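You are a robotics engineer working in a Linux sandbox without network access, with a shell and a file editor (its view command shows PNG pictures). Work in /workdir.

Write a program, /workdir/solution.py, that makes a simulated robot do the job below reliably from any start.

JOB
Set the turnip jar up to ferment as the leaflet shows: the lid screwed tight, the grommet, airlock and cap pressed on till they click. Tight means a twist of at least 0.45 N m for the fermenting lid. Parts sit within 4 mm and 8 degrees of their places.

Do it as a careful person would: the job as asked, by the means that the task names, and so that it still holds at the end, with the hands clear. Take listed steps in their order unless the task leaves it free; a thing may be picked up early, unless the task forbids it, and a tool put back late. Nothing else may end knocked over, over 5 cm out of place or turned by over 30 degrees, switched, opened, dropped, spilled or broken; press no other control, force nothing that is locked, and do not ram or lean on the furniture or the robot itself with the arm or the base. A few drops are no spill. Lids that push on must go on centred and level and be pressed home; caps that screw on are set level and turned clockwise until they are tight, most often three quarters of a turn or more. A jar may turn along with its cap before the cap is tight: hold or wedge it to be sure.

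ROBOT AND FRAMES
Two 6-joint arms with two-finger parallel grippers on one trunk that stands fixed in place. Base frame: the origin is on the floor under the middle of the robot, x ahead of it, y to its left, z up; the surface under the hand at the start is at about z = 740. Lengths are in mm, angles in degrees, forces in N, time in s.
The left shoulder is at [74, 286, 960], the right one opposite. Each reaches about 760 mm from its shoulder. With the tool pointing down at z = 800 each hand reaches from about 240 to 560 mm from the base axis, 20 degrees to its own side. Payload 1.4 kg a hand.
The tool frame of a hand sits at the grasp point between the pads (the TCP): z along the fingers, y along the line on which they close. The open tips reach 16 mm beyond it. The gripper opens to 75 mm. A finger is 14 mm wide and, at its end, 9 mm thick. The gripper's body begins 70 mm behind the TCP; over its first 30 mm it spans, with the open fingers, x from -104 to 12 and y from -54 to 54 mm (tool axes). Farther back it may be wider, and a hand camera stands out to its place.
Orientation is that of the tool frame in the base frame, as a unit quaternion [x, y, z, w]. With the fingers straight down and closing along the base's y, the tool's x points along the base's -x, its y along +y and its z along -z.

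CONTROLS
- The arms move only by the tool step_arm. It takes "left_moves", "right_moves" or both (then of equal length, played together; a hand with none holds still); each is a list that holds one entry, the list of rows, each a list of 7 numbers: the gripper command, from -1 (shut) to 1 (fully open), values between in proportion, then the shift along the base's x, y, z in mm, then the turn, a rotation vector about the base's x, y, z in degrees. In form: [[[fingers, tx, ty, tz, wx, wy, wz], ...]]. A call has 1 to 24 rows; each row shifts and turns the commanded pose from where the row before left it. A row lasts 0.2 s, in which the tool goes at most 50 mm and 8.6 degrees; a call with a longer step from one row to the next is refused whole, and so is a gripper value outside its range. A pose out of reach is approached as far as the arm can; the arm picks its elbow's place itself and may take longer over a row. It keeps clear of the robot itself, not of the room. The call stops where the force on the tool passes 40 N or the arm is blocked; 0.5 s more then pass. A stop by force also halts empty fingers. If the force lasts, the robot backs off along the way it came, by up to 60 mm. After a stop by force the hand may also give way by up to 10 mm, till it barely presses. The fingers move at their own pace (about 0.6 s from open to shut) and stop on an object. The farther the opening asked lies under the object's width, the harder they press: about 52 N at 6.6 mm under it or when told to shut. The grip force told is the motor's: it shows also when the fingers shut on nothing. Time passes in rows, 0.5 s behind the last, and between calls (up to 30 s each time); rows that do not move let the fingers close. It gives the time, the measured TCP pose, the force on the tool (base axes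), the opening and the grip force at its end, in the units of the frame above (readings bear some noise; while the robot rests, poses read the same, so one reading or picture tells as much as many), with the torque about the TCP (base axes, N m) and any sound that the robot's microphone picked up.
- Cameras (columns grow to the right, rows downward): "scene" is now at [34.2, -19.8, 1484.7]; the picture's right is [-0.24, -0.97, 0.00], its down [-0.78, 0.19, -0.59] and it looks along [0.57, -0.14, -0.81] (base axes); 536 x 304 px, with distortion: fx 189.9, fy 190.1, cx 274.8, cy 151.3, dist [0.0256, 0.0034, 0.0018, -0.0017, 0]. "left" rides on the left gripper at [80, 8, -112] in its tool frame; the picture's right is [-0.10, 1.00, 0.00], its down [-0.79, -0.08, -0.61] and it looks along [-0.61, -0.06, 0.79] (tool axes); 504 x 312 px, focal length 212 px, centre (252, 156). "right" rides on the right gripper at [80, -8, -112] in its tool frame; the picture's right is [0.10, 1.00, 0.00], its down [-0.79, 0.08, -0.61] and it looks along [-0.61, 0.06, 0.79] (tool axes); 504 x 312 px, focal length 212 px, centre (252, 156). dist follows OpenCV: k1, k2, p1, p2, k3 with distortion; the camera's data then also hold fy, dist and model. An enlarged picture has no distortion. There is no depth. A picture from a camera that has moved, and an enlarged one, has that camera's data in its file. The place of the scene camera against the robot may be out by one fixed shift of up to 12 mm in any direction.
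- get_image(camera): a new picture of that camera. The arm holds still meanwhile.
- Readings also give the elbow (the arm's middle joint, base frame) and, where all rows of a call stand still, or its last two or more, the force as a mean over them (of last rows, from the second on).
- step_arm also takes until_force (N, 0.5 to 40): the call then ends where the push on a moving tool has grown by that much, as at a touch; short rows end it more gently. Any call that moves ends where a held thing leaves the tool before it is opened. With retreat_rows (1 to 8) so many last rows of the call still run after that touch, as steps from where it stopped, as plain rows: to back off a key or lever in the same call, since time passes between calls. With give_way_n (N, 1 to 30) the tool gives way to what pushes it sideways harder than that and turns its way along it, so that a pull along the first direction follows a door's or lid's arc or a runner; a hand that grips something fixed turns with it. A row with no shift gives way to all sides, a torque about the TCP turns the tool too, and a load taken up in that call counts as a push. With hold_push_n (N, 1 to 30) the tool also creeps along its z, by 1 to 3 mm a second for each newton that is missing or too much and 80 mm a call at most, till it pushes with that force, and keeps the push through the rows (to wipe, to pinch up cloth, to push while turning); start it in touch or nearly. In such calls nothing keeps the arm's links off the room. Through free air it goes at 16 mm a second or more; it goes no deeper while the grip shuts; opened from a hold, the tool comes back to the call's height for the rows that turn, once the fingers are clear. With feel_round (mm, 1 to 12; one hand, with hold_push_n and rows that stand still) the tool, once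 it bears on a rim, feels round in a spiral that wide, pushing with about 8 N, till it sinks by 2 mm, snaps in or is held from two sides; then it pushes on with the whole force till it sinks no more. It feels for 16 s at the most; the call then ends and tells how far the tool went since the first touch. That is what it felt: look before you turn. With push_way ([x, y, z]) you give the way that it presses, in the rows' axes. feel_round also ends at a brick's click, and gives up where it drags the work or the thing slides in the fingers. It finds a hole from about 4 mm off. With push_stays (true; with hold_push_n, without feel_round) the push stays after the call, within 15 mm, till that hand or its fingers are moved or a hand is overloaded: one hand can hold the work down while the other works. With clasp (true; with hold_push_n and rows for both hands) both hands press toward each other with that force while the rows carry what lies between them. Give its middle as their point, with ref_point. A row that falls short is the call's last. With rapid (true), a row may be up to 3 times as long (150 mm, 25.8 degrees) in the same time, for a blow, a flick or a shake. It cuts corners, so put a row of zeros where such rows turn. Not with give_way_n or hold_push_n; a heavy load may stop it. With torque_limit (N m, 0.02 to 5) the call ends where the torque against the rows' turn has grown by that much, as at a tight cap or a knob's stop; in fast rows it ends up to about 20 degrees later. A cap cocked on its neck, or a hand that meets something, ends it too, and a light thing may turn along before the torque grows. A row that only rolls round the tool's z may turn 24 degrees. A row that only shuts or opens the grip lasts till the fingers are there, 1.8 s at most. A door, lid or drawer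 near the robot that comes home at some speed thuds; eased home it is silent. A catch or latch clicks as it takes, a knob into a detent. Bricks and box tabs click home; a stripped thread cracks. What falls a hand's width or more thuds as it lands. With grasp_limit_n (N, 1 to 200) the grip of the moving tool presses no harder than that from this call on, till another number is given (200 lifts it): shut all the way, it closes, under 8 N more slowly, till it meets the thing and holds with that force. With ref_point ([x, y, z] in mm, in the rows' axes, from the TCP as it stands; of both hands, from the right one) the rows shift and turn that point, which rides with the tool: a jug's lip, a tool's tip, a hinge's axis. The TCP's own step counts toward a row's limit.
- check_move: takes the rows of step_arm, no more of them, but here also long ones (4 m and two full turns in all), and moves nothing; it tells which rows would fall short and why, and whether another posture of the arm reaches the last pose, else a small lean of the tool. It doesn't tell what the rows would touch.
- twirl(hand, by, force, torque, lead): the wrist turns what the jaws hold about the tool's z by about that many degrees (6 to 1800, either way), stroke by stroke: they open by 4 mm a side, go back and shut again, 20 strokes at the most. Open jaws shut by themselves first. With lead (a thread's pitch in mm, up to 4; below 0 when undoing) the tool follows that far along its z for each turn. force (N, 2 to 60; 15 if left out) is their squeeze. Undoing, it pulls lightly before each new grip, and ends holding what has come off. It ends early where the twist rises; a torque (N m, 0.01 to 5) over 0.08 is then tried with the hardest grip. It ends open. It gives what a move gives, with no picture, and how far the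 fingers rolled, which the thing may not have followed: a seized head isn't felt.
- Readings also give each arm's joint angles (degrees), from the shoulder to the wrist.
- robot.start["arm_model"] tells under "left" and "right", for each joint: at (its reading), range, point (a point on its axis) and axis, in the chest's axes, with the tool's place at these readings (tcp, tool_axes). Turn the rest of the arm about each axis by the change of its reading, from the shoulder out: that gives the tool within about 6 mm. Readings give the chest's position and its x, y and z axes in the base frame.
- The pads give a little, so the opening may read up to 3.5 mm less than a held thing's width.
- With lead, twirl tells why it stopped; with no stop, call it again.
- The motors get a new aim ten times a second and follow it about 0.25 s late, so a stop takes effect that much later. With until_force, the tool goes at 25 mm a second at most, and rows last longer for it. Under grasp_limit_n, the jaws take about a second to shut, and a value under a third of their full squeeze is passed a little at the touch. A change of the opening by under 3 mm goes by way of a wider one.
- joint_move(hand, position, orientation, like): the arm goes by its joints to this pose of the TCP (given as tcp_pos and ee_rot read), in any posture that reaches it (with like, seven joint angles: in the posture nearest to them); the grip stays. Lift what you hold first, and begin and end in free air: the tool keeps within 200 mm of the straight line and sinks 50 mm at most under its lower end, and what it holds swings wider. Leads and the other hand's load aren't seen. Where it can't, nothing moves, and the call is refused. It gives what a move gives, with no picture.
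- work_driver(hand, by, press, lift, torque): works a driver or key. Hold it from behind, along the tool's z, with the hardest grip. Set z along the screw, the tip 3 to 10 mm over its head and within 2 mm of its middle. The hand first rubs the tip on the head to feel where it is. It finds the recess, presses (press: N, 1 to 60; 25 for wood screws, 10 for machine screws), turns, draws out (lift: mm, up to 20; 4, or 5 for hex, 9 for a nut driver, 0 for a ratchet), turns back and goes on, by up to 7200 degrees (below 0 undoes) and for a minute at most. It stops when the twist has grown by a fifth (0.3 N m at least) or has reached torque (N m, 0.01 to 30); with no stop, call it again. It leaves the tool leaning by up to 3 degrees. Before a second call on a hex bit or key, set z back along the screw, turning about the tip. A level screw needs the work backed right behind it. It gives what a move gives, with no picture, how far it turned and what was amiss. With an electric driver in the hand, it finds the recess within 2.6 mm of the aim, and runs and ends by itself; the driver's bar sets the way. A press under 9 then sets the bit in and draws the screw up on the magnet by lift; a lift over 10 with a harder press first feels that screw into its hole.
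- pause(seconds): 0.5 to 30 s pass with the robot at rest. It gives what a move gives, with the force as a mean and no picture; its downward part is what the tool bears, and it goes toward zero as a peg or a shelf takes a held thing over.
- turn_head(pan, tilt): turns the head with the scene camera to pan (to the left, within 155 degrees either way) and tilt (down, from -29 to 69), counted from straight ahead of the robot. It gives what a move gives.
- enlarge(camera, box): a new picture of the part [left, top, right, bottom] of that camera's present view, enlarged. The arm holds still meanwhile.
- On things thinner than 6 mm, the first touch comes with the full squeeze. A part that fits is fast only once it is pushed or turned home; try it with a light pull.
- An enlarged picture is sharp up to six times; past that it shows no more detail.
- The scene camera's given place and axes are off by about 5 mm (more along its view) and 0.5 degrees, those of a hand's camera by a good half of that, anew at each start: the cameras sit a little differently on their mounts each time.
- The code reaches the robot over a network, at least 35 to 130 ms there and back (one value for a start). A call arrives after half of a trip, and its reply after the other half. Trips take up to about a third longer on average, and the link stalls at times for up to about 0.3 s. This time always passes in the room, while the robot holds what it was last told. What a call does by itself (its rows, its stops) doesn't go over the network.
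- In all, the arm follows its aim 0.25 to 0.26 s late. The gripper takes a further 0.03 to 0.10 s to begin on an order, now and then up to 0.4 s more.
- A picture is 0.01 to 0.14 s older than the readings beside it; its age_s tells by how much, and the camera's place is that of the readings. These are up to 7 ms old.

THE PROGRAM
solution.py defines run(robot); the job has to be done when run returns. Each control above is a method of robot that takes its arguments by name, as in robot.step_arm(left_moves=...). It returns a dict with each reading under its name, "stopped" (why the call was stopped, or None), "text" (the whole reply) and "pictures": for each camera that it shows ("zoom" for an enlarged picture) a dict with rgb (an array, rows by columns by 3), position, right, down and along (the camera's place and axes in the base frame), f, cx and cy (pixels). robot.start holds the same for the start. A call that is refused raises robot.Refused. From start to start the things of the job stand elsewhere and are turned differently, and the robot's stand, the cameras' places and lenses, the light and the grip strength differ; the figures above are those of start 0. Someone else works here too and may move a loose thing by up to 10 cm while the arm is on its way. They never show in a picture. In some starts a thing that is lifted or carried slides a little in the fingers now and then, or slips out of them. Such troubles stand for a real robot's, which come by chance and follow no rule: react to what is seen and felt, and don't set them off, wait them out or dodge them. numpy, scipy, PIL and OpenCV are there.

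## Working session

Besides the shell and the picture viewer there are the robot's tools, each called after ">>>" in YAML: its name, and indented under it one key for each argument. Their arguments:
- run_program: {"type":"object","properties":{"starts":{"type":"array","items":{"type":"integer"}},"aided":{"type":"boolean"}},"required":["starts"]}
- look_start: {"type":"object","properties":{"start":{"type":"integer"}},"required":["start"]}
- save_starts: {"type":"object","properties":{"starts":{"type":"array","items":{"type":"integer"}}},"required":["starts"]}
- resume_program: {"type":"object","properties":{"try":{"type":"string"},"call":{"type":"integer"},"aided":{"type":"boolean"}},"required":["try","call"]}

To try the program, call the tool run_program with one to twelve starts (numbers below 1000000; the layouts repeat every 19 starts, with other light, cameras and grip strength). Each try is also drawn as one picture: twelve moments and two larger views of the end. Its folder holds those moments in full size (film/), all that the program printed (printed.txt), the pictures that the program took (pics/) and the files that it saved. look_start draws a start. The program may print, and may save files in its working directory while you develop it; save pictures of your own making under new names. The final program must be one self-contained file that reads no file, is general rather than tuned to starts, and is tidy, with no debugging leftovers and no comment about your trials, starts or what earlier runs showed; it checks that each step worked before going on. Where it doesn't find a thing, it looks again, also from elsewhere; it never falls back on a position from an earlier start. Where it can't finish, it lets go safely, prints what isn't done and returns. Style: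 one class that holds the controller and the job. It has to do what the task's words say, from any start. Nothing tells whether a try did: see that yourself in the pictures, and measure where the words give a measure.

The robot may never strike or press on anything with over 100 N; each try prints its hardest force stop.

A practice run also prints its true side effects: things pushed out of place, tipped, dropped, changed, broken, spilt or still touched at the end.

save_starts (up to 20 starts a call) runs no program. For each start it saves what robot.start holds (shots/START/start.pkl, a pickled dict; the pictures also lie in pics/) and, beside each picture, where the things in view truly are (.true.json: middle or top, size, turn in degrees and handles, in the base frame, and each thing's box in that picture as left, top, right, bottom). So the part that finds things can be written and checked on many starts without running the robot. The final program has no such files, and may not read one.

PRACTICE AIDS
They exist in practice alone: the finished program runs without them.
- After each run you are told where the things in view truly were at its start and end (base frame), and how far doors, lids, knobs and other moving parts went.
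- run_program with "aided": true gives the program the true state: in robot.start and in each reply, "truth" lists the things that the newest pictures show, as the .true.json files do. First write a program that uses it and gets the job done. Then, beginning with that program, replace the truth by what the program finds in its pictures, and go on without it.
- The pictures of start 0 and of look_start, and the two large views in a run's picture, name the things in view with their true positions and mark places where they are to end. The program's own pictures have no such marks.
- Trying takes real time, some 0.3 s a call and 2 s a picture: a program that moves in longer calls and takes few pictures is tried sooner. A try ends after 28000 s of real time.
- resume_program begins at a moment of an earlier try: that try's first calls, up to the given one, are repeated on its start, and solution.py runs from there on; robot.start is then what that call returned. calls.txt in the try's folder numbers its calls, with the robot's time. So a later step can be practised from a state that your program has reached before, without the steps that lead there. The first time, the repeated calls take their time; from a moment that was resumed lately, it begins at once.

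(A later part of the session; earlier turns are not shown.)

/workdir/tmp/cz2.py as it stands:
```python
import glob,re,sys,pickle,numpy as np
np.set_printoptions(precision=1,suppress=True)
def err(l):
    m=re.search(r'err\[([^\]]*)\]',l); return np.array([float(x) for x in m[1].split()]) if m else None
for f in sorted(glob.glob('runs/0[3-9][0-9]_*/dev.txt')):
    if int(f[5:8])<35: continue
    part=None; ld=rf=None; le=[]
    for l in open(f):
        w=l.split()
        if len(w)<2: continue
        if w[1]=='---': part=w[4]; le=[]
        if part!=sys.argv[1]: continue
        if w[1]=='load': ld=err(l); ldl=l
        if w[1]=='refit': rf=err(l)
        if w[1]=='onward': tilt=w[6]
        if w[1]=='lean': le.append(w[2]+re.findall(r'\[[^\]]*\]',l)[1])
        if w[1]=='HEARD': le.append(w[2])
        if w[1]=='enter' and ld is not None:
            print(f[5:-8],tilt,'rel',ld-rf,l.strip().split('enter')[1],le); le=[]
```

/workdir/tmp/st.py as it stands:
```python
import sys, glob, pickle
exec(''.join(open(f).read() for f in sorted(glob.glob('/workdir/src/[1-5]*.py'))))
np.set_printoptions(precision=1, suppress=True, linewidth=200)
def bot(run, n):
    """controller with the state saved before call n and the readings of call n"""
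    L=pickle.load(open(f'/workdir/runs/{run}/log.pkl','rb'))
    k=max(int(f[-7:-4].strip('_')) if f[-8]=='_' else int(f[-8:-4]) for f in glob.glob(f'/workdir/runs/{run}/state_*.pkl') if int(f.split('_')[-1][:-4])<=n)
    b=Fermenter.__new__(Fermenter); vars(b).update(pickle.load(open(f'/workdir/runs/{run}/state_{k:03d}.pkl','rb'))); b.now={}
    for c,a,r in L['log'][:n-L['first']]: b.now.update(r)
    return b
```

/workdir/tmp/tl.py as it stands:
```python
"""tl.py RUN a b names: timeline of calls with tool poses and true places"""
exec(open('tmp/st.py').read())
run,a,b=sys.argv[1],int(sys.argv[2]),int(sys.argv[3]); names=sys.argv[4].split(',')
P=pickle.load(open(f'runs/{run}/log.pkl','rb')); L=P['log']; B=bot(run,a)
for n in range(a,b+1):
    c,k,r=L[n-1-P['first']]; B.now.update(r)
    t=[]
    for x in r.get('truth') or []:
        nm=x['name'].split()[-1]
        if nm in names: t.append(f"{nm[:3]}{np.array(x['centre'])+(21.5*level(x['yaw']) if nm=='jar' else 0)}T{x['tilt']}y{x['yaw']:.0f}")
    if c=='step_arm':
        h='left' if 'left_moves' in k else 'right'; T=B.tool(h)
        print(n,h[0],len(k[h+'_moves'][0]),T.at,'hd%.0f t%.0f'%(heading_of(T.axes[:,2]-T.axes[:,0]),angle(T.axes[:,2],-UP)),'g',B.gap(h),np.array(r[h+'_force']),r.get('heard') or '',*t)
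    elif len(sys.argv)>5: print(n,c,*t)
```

```bash
cd /workdir; grep -vE "inspect|pick|onward|grasp|\] load|\] sight lid|refit" runs/048_start63/dev.txt | cut -c1-170 | sed 's/  */ /g' | head -130
```

```text
[315] --- step 5 grommet 652s cpu0
[342] enter True [-0.1 0. 1.1] 10.5
[349] slide 9.2 tips [0.4 0.1 2.7] [-1.6, -2.7, -0.2] true [ 0. -1. 20.]
[350] slide 3.1 tips [0.2 0.4 2.5] [-2.0, -1.4, 0.4] true [ 0. -1. 20.]
[354] HEARD snap [-3.3, -3.9, 4.0]
[355] press_home grommet high1.1 clicks 1 [('gro', 914.0, 0)]
[357] confirm grommet sc0.92/0.89 off [ 0.4 0.1 -0.8] [404.1 8.4 913.8] T0.6 err[ 0.1 -6.6 -0.2] T0 y-101
[357] --- step 6 cup 738s cpu7
[382] enter True [ 0.6 -0. 10.4] 19.0
[389] slide 5.4 tips [-1.3 -1. 16.2] [-1.6, -1.1, -0.1] true [ 0. -1. 46.]
[390] slide 7.3 tips [-0.8 -0.3 7.8] [-1.4, -2.2, 0.3] true [ 0. -1. 46.]
[394] HEARD snap [-2.5, -3.9, 3.1]
[395] press_home cup high10.4 clicks 2 [('gro', 914.0, 0), ('cup', 940.0, 0)]
[397] confirm cup sc0.82/0.97 off [ 0.6 -0.1 -1.1] [403.9 8.4 939.9] T0.9 err[-0.1 -6.6 -0.1] T0 y-43
[397] --- step 7 bell 821s cpu11
[402] vantage right [ 348.7 -251.6 798. ]
[403] hollow -0.15 end [-0. -0. 1.] at 33
[424] slide 15.1 bell [ 0.3 -0.4 30.6] [-3.6, -3.4, -0.9] true [-1. -1. 42.]
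[425] slide 4.4 bell [ 0.2 -0.4 27.8] [-3.0, -2.6, -1.9] true [ 0. -1. 39.]
[429] confirm bell sc0.81/1.00 off [ 0.3 0.6 -1.1] [404.4 8.4 950.2] T0.6 err[ 0.4 -5.6 -0.8] T0 y117
[429] --- step 8 cap 888s cpu17
[444] X trial 0 0 0
[453] slide 4.4 cap [-1.4 -0.5 17.9] [-2.2, -1.2, -0.7] true [-3. -1. 51.]
[454] slide 6.4 cap [-0.8 -0.7 15.3] [-0.2, -0.4, 1.6] true [-3. -1. 48.]
[456] X released [('gro', 914.0, 0), ('cup', 940.0, 0), ('cap', 977.0, 19)]
[458] sight_cap sc0.91/1.00 low-154 [400.6 5.7 977. ] T18.7 err[-0.4 -7.3 0. ] T19 y-48 rel [-3. -2. 37.]
[462] sight_cap sc0.87/1.00 low-153 [398.1 6.7 977.8] T18.6 err[-2.9 -6.3 0.8] T19 y-48 rel [-3. -2. 37.]
[466] nudge right hd100 [('gro', 914.0, 0), ('cup', 940.0, 0), ('cap', 976.0, 11)]
[467] sight_cap sc0.90/1.00 low170 [399.8 8.8 977. ] T10.6 err[-3.2 -6.2 1. ] T11 y-46 rel [-1. 0. 36.]
[470] sight_cap sc0.90/1.00 low171 [401.5 8.3 976.5] T10.5 err[-1.5 -6.7 0.5] T11 y-46 rel [-1. 0. 36.]
[474] nudge right hd80 [('gro', 914.0, 0), ('cup', 940.0, 0), ('cap', 973.0, 0)]
[475] sight_cap sc0.89/1.00 low-56 [403.3 7.8 973.6] T0.9 err[-0.7 -7.2 0.6] T0 y-45 rel [ 0. 0. 33.]
[475] X righted [('gro', 914.0, 0), ('cup', 940.0, 0), ('cap', 973.0, 0)]
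[478] sight_cap sc0.89/1.00 low-62 [403.8 7.9 974.1] T0.8 err[-0.2 -7.1 1.1] T0 y-45 rel [ 0. 0. 33.]
[482] slide -16.0 cap [-0.1 -1. 17.1] [1.2, 1.8, -0.7] true [-1. -1. 49.]
[484] X trial 1 2.5 130
[493] slide 7.3 cap [-2.3 1.7 17.8] [-1.7, -2.5, -1.4] true [-3. 1. 50.]
[494] slide 6.3 cap [-2.4 2.2 12.2] [-0.7, -0.8, 1.0] true [-3. 1. 44.]
[496] HEARD thud, thud, thud [-0.2, -1.2, -0.7]
[496] X released [('gro', 914.0, 0), ('cup', 940.0, 0)]
[497] HEARD thud [-2.1, -1.8, -1.3]
[498] RAISE sight_cap RuntimeError('the cap is not to be seen on the cup') sc0.26/1.00
[498] >> Trouble: the cap is not to be seen on the cup
[501] --- step 8 cap 1037s cpu26
[511] survey jar [403.8 7.5 814.5] 87 True
[512] vantage left [525.4 53.5 859.1]
[515] vantage left [517.2 107.6 875.9]
[518] vantage right [ 408.8 -134.8 855.8]
[520] vantage right [ 567.8 -118.2 860.4]
[523] vantage left [408. 138.7 921.3]
[525] vantage left [572.3 115.8 871.4]
[528] vantage right [ 407.6 -343.5 854. ]
[530] vantage right [ 586.2 -319. 864.4]
[533] vantage left [418.5 327.6 863.8]
[535] vantage left [572. 278.8 862.9]
[538] vantage right [ 400.7 -506.2 861.5]
[540] vantage right [ 563.5 -488.3 861.5]
[543] vantage left [385.4 542.2 862.9]
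[545] vantage left [580.6 493.4 867.6]
[546] seek 
[546] RAISE step RuntimeError('the cap is not to be seen') sc0.46/0.68
[546] >> Trouble: the cap is not to be seen
[548] --- step 8 cap 1136s cpu30
[557] survey jar [403.8 7.5 814.5] 87 True
[558] vantage left [522.6 52.3 850.1]
[561] vantage left [519.4 107.8 876.9]
[564] vantage right [ 407.6 -135.2 855.2]
[566] vantage right [ 570.1 -118. 860.9]
[569] vantage left [402.8 136.3 921.6]
[571] vantage left [573.1 117.7 862. ]
[574] vantage right [ 406.4 -344.2 853.7]
[576] vantage right [ 587.2 -318.6 865.8]
[579] vantage left [412.9 328.7 863.2]
[581] vantage left [578.3 278.5 862.2]
[584] vantage right [ 398.6 -504.8 860.3]
[586] vantage right [ 564.9 -489.6 860.8]
[589] vantage left [385.1 539.3 860.9]
[591] vantage left [580.1 497.3 873.4]
[592] seek 
[592] RAISE step RuntimeError('the cap is not to be seen') sc0.45/0.68
[592] >> Trouble: the cap is not to be seen
[594] STOPPED stopped in row 15 (left hand): the force on the tool passed its limit at 40 N (the readings are from after the stop); the commanded pose is now the me
[594] >> Trouble: the left arm stopped: stopped in row 15 (left hand): the force on the tool passed its limit at 40 N (the readings are from after the stop); the commande
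[594] --- step 8 cap 1234s cpu34
[603] survey jar [403.8 7.5 814.5] 87 True
[604] vantage left [524.5 52.3 857. ]
[607] vantage left [517. 109.7 869.8]
[610] vantage right [ 405.3 -135.9 857.9]
[612] vantage right [ 570.2 -116.5 859.9]
[615] vantage left [406.7 137.8 921.8]
[617] vantage left [574.7 115.9 870.2]
[620] vantage right [ 410.8 -345.6 853.6]
[622] vantage right [ 583.8 -318. 865.7]
[625] vantage left [413.8 329.8 861.1]
[627] vantage left [575.1 277.5 861.2]
[630] vantage right [ 400.2 -506. 859.3]
[632] vantage right [ 561.8 -489.2 862.4]
[635] vantage left [385.1 542.6 861.7]
[637] vantage left [575.1 491. 860.2]
[638] seek 
[638] RAISE step RuntimeError('the cap is not to be seen') sc0.46/0.68
[638] >> Trouble: the cap is not to be seen
[640] STOPPED stopped in row 14 (left hand): the force on the tool passed its limit at 40 N (the readings are from after the stop); the commanded pose is now the me
[640] >> Trouble: the left arm stopped: stopped in row 14 (left hand): the force on the tool passed its limit at 40 N (the readings are from after the stop); the commande
[640] --- step 8 cap 1331s cpu37
[649] survey jar [403.8 7.5 814.5] 87 True
[650] vantage left [529.6 50.7 852.9]
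[653] vantage left [514.1 109.7 872.1]
[656] vantage right [ 409.7 -133.6 856.4]
[658] vantage right [ 566.2 -117.5 861.4]
[661] vantage left [405.5 137.2 922.8]
[663] vantage left [575.1 115.9 869.9]
[666] vantage right [ 406.4 -342.1 856.7]
[668] vantage right [ 587. -320.4 864.7]
[671] vantage left [415.3 329.1 861.1]
[673] vantage left [575.1 278.6 864.6]
[676] vantage right [ 399.4 -504.5 864.6]
[678] vantage right [ 563.9 -488.6 860.4]
[681] vantage left [383.6 539.2 863.8]
[683] vantage left [577.9 495.1 866.9]
[684] seek 
[684] RAISE step RuntimeError('the cap is not to be seen') sc0.46/0.68
[684] >> Trouble: the cap is not to be seen
[686] STOPPED stopped in row 15 (left hand): the force on the tool passed its limit at 40 N (the readings are from after the stop); the commanded pose is now the me
[686] >> Trouble: the left arm stopped: stopped in row 15 (left hand): the force on the tool passed its limit at 40 N (the readings are from after the stop); the commande
[686] --- step 8 cap 1428s cpu41
[695] survey jar [403.8 7.5 814.5] 87 True
[696] vantage left [525.2 52.6 849.6]
[699] vantage left [517.9 108.3 876. ]
[702] vantage right [ 407.4 -134.4 856.7]
```

```bash
cd /workdir && sed -n '/    def vantage/,/    def seek/p' src/50_job.py; python tmp/cz2.py cap | cut -c1-60; sed -n 484,498p runs/048_start63/dev.txt >/dev/null; grep -E "^\[(48[2-9]|49[0-6])\]" runs/048_start63/dev.txt | cut -c1-160
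```

```text
    def vantage(self, point, dislike, distances=(150.0, 200.0, 260.0)):
        """Take a hand to where its camera sees a point, along a line of sight that is little disliked."""
        grid = np.meshgrid(np.arange(-110, 111, 10.0), np.arange(-10, 51, 10.0), distances, (0.1, 0.45))
        heading, tilt, far, up = (each.ravel() for each in grid)
        axes, options = tool(heading, tilt), []
        for hand in SIDES:
            lens = self.cameras[hand].lens
            sight = (axes @ unit(lens.axes[2] - up[:, None] * lens.axes[1])[..., None])[..., 0]
            eye = point - far[:, None] * sight
            postures = inverse(hand, eye - axes @ lens.eye, axes, self.cameras[hand].error)
            cost = strain(postures) + dislike(sight) + far / 100 + self.arms[hand].parked
            if norm((point - self.jar.at)[:2]) > 55:
                line = point + np.linspace(0, 1, 12)[:, None, None] * (eye - point)
                cost += 8 * ramp(distance_to(blocks_of('jar', self.jar), line).min(0), 15, -5)
            reached = np.isfinite(cost)
            if reached.any():
                cost = cost[reached] + 20 * ramp(self.room(hand, postures[reached]), 35, 10)
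                options.append((cost.min(), hand, postures[reached][cost.argmin()]))
        cost, hand, posture = min(options, key=lambda option: option[0], default=(np.inf, None, None))
        if cost > 20:
            raise RuntimeError('no hand can look there')
        self.park(OTHER[hand])
        self.travel(hand, posture)
        return hand

    def seek(self, names):
035_start4 tilt40 rel [ 1.1  0.3 -0.1]  True [-1.4  0.4 -0.5
035_start9 tilt45 rel [ 0.2 -0.8  0.6]  True [-0.2 -0.5  1.7
036_start38 tilt45 rel [ 0.1 -0.8  1.2]  True [0.6 0.5 2.3] 
036_start46 tilt50 rel [-1.6 -1.5  0.6]  True [-2.9 -1.   1.
036_start47 tilt45 rel [ 0.7  0.1 -0.3]  True [-0.4  0.6  1.
036_start55 tilt25 rel [ 0.5 -0.4  0. ]  True [0.2 0.6 0.9] 
036_start55 tilt40 rel [-0.8  0.9  2. ]  True [-1.4  1.5  2.
042_start20 tilt40 rel [ 0.4 -0.8 -1.2]  True [-0.1  0.4  0.
042_start21 tilt35 rel [-0.1 -0.1  1.9]  True [-0.8 -0.5  2.
042_start22 tilt35 rel [ 0.2 -0.3  1.4]  True [-0.2  0.2  2.
042_start24 tilt35 rel [ 1.1 -0.6 -0.3]  True [-0.1  0.2  2.
043_start26 tilt40 rel [-0.1 -0.1 -0.2]  True [-0.2 -0.4  1.
043_start29 tilt20 rel [1.5 0.1 0.4]  True [0.3 1.  1.5] 9.0
043_start30 tilt40 rel [ 0.9 -0.4  1.3]  True [ 0.8 -0.1  2.
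043_start31 tilt30 rel [ 0.4 -0.3  0.1]  True [ 0.6 -0.3  2.
043_start32 tilt35 rel [ 0.8 -0.1 -0.9]  True [ 0.8 -0.5  3.
043_start34 tilt25 rel [0.8 0.6 0.9]  True [0.3 0.1 2.2] 9.0
043_start35 tilt35 rel [ 0.  -0.2  0.5]  True [ 0.6 -0.7  4.
043_start37 tilt55 rel [-0.3 -1.1  2.6]  True [-0.7  0.4  4.
045_start42 tilt40 rel [ 0.3 -0.3  1.1]  True [0.1 1.  2.3] 
045_start51 tilt35 rel [0.5 0.8 0.8]  True [0.4 0.2 2.5] 9.0
045_start56 tilt25 rel [ 0.5 -0.3  0.5]  True [0.8 1.5 2. ] 
045_start56 tilt30 rel [ 1.   0.  -1.3]  True [1.5 0.2 0.1] 
045_start65 tilt45 rel [-0.8 -0.8  1. ]  True [0.1 0.4 0.4] 
046_start57 tilt45 rel [ 1.1 -0.8 -0.1]  False [-1.3 -1.1 15
046_start57 tilt45 rel [ 0.7 -0.8 -0.3]  False [ 0.1 -0.7  9
046_start57 tilt45 rel [ 0.4  0.3 -0.1]  False [ 0.5 -2.4 13
046_start57 tilt45 rel [-0.4  0.9  0.9]  True [-0.3  1.9  3.
046_start60 tilt35 rel [ 0.3 -1.   0.8]  False [ 0.9 -0.1 17
046_start60 tilt35 rel [ 1.6 -1.  -1.3]  True [0.5 0.4 2. ] 
046_start62 tilt35 rel [ 0.  -0.2 -0.6]  True [ 1.3 -0.1  2.
046_start63 tilt25 rel [ 1.4  0.  -0.1]  False [-1.5 -1.2 15
046_start63 tilt25 rel [ 0.4 -0.5  0.7]  True [0.2 0.7 2.3] 
047_start63 tilt35 rel [ 0.2 -0.2 -0.2]  True [-0.2 -1.7  1.
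[482]   slide -16.0 cap [-0.1 -1.  17.1] [1.2, 1.8, -0.7] true [-1. -1. 49.]
[484] load sc0.91/0.71 n1 gap 40.9 [ 3.6  0.4 10.7] phi34 [ 404.     7.8 1004.3] T3.0 err[-0.  -7.2  1.3] T2 y-45
[484] X trial 1 2.5 130
[486] sight lid sc0.88/0.88 [403.8   7.5 896.4] T0.6 err[-0.2 -7.5  1.4] T0 y-172
[489] load sc0.91/0.73 n1 gap 40.9 [ 3.5  1.1 11.1] phi34 [406.    9.9 996.3] T2.8 err[ 0.  -7.1  1.3] T2 y-44
[490] refit cup sc0.77/0.84 [403.5   7.5 940.1] T0.9 err[-0.5 -7.5  0.1] T0 y-43 
[493]   slide 7.3 cap [-2.3  1.7 17.8] [-1.7, -2.5, -1.4] true [-3.  1. 50.]
[494]   slide 6.3 cap [-2.4  2.2 12.2] [-0.7, -0.8, 1.0] true [-3.  1. 44.]
[496] HEARD thud, thud, thud [-0.2, -1.2, -0.7]
[496] X released [('gro', 914.0, 0), ('cup', 940.0, 0)]
```

```bash
cd /workdir && python tmp/tl.py 048_start63 591 595 jar; python tmp/tl.py 048_start63 493 497 cap,cup; python rv.py 048_start63 447 488 2>&1 | tail -2; grep -n "refit cup" runs/048_start63/dev.txt | head
```

```text
591 l 11 [580.1 497.3 873.4] hd20 t21 g 75.0 [-3.1 -0.5 -0.1]  jar[403.9  14.5 815. ]T0y-93
593 l 3 [580.  497.2 873.4] hd20 t21 g 75.0 [-1.  -0.1 -0.3]  jar[403.9  14.5 815. ]T0y-93
594 l 16 [555.4 487.8 861.5] hd20 t11 g 75.0 [ 5.   1.6 -1.1]  jar[403.9  14.5 815. ]T0y-93
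595 l 20 [ 299.3  362.2 1111.2] hd12 t33 g 75.0 [1.  0.7 3.4]  jar[403.9  14.5 815. ]T0y-93
493 r 9 [ 399.5    5.7 1001.3] hd40 t35 g 40.9 [-1.7 -2.5 -1.4]  cup[404.  15. 940.]T0y-43 cap[401.  16. 990.]T1y-44
494 r 9 [399.5   6.3 995.6] hd40 t35 g 40.9 [-0.7 -0.8  1. ]  cup[404.  15. 940.]T0y-43 cap[401.  16. 984.]T1y-44
495 r 3 [399.6   6.2 996.1] hd40 t35 g 40.9 [1.2 1.3 0.5]  cup[404.  15. 940.]T0y-43 cap[401.  16. 984.]T1y-44
496 r 3 [399.4   6.5 996.2] hd40 t35 g 55.8 [-0.2 -1.2 -0.7] thud, thud, thud cup[404.  15. 940.]T0y-43 cap[-321.  367.   75.]T79y-14
497 r 8 [ 399.2    5.4 1020. ] hd40 t35 g 55.8 [-2.1 -1.8 -1.3] thud cup[404.  15. 940.]T0y-43 cap[-2195.   529.    25.]T100y-7
                                         ~^^^^^^^^^^
KeyError: 'camera'
47:[421] refit cup sc0.79/0.88 [404.1   7.5 939.9] T1.1 err[ 0.1 -7.5 -0.1] T0 y-43 
50:[429] refit cup sc0.79/0.91 [404.3   8.1 939.8] T2.0 err[ 0.3 -6.9 -0.2] T0 y-43 
62:[450] refit cup sc0.72/0.79 [403.2   7.8 940.8] T1.8 err[-0.8 -7.2  0.8] T0 y-43 
81:[490] refit cup sc0.77/0.84 [403.5   7.5 940.1] T0.9 err[-0.5 -7.5  0.1] T0 y-43 
```

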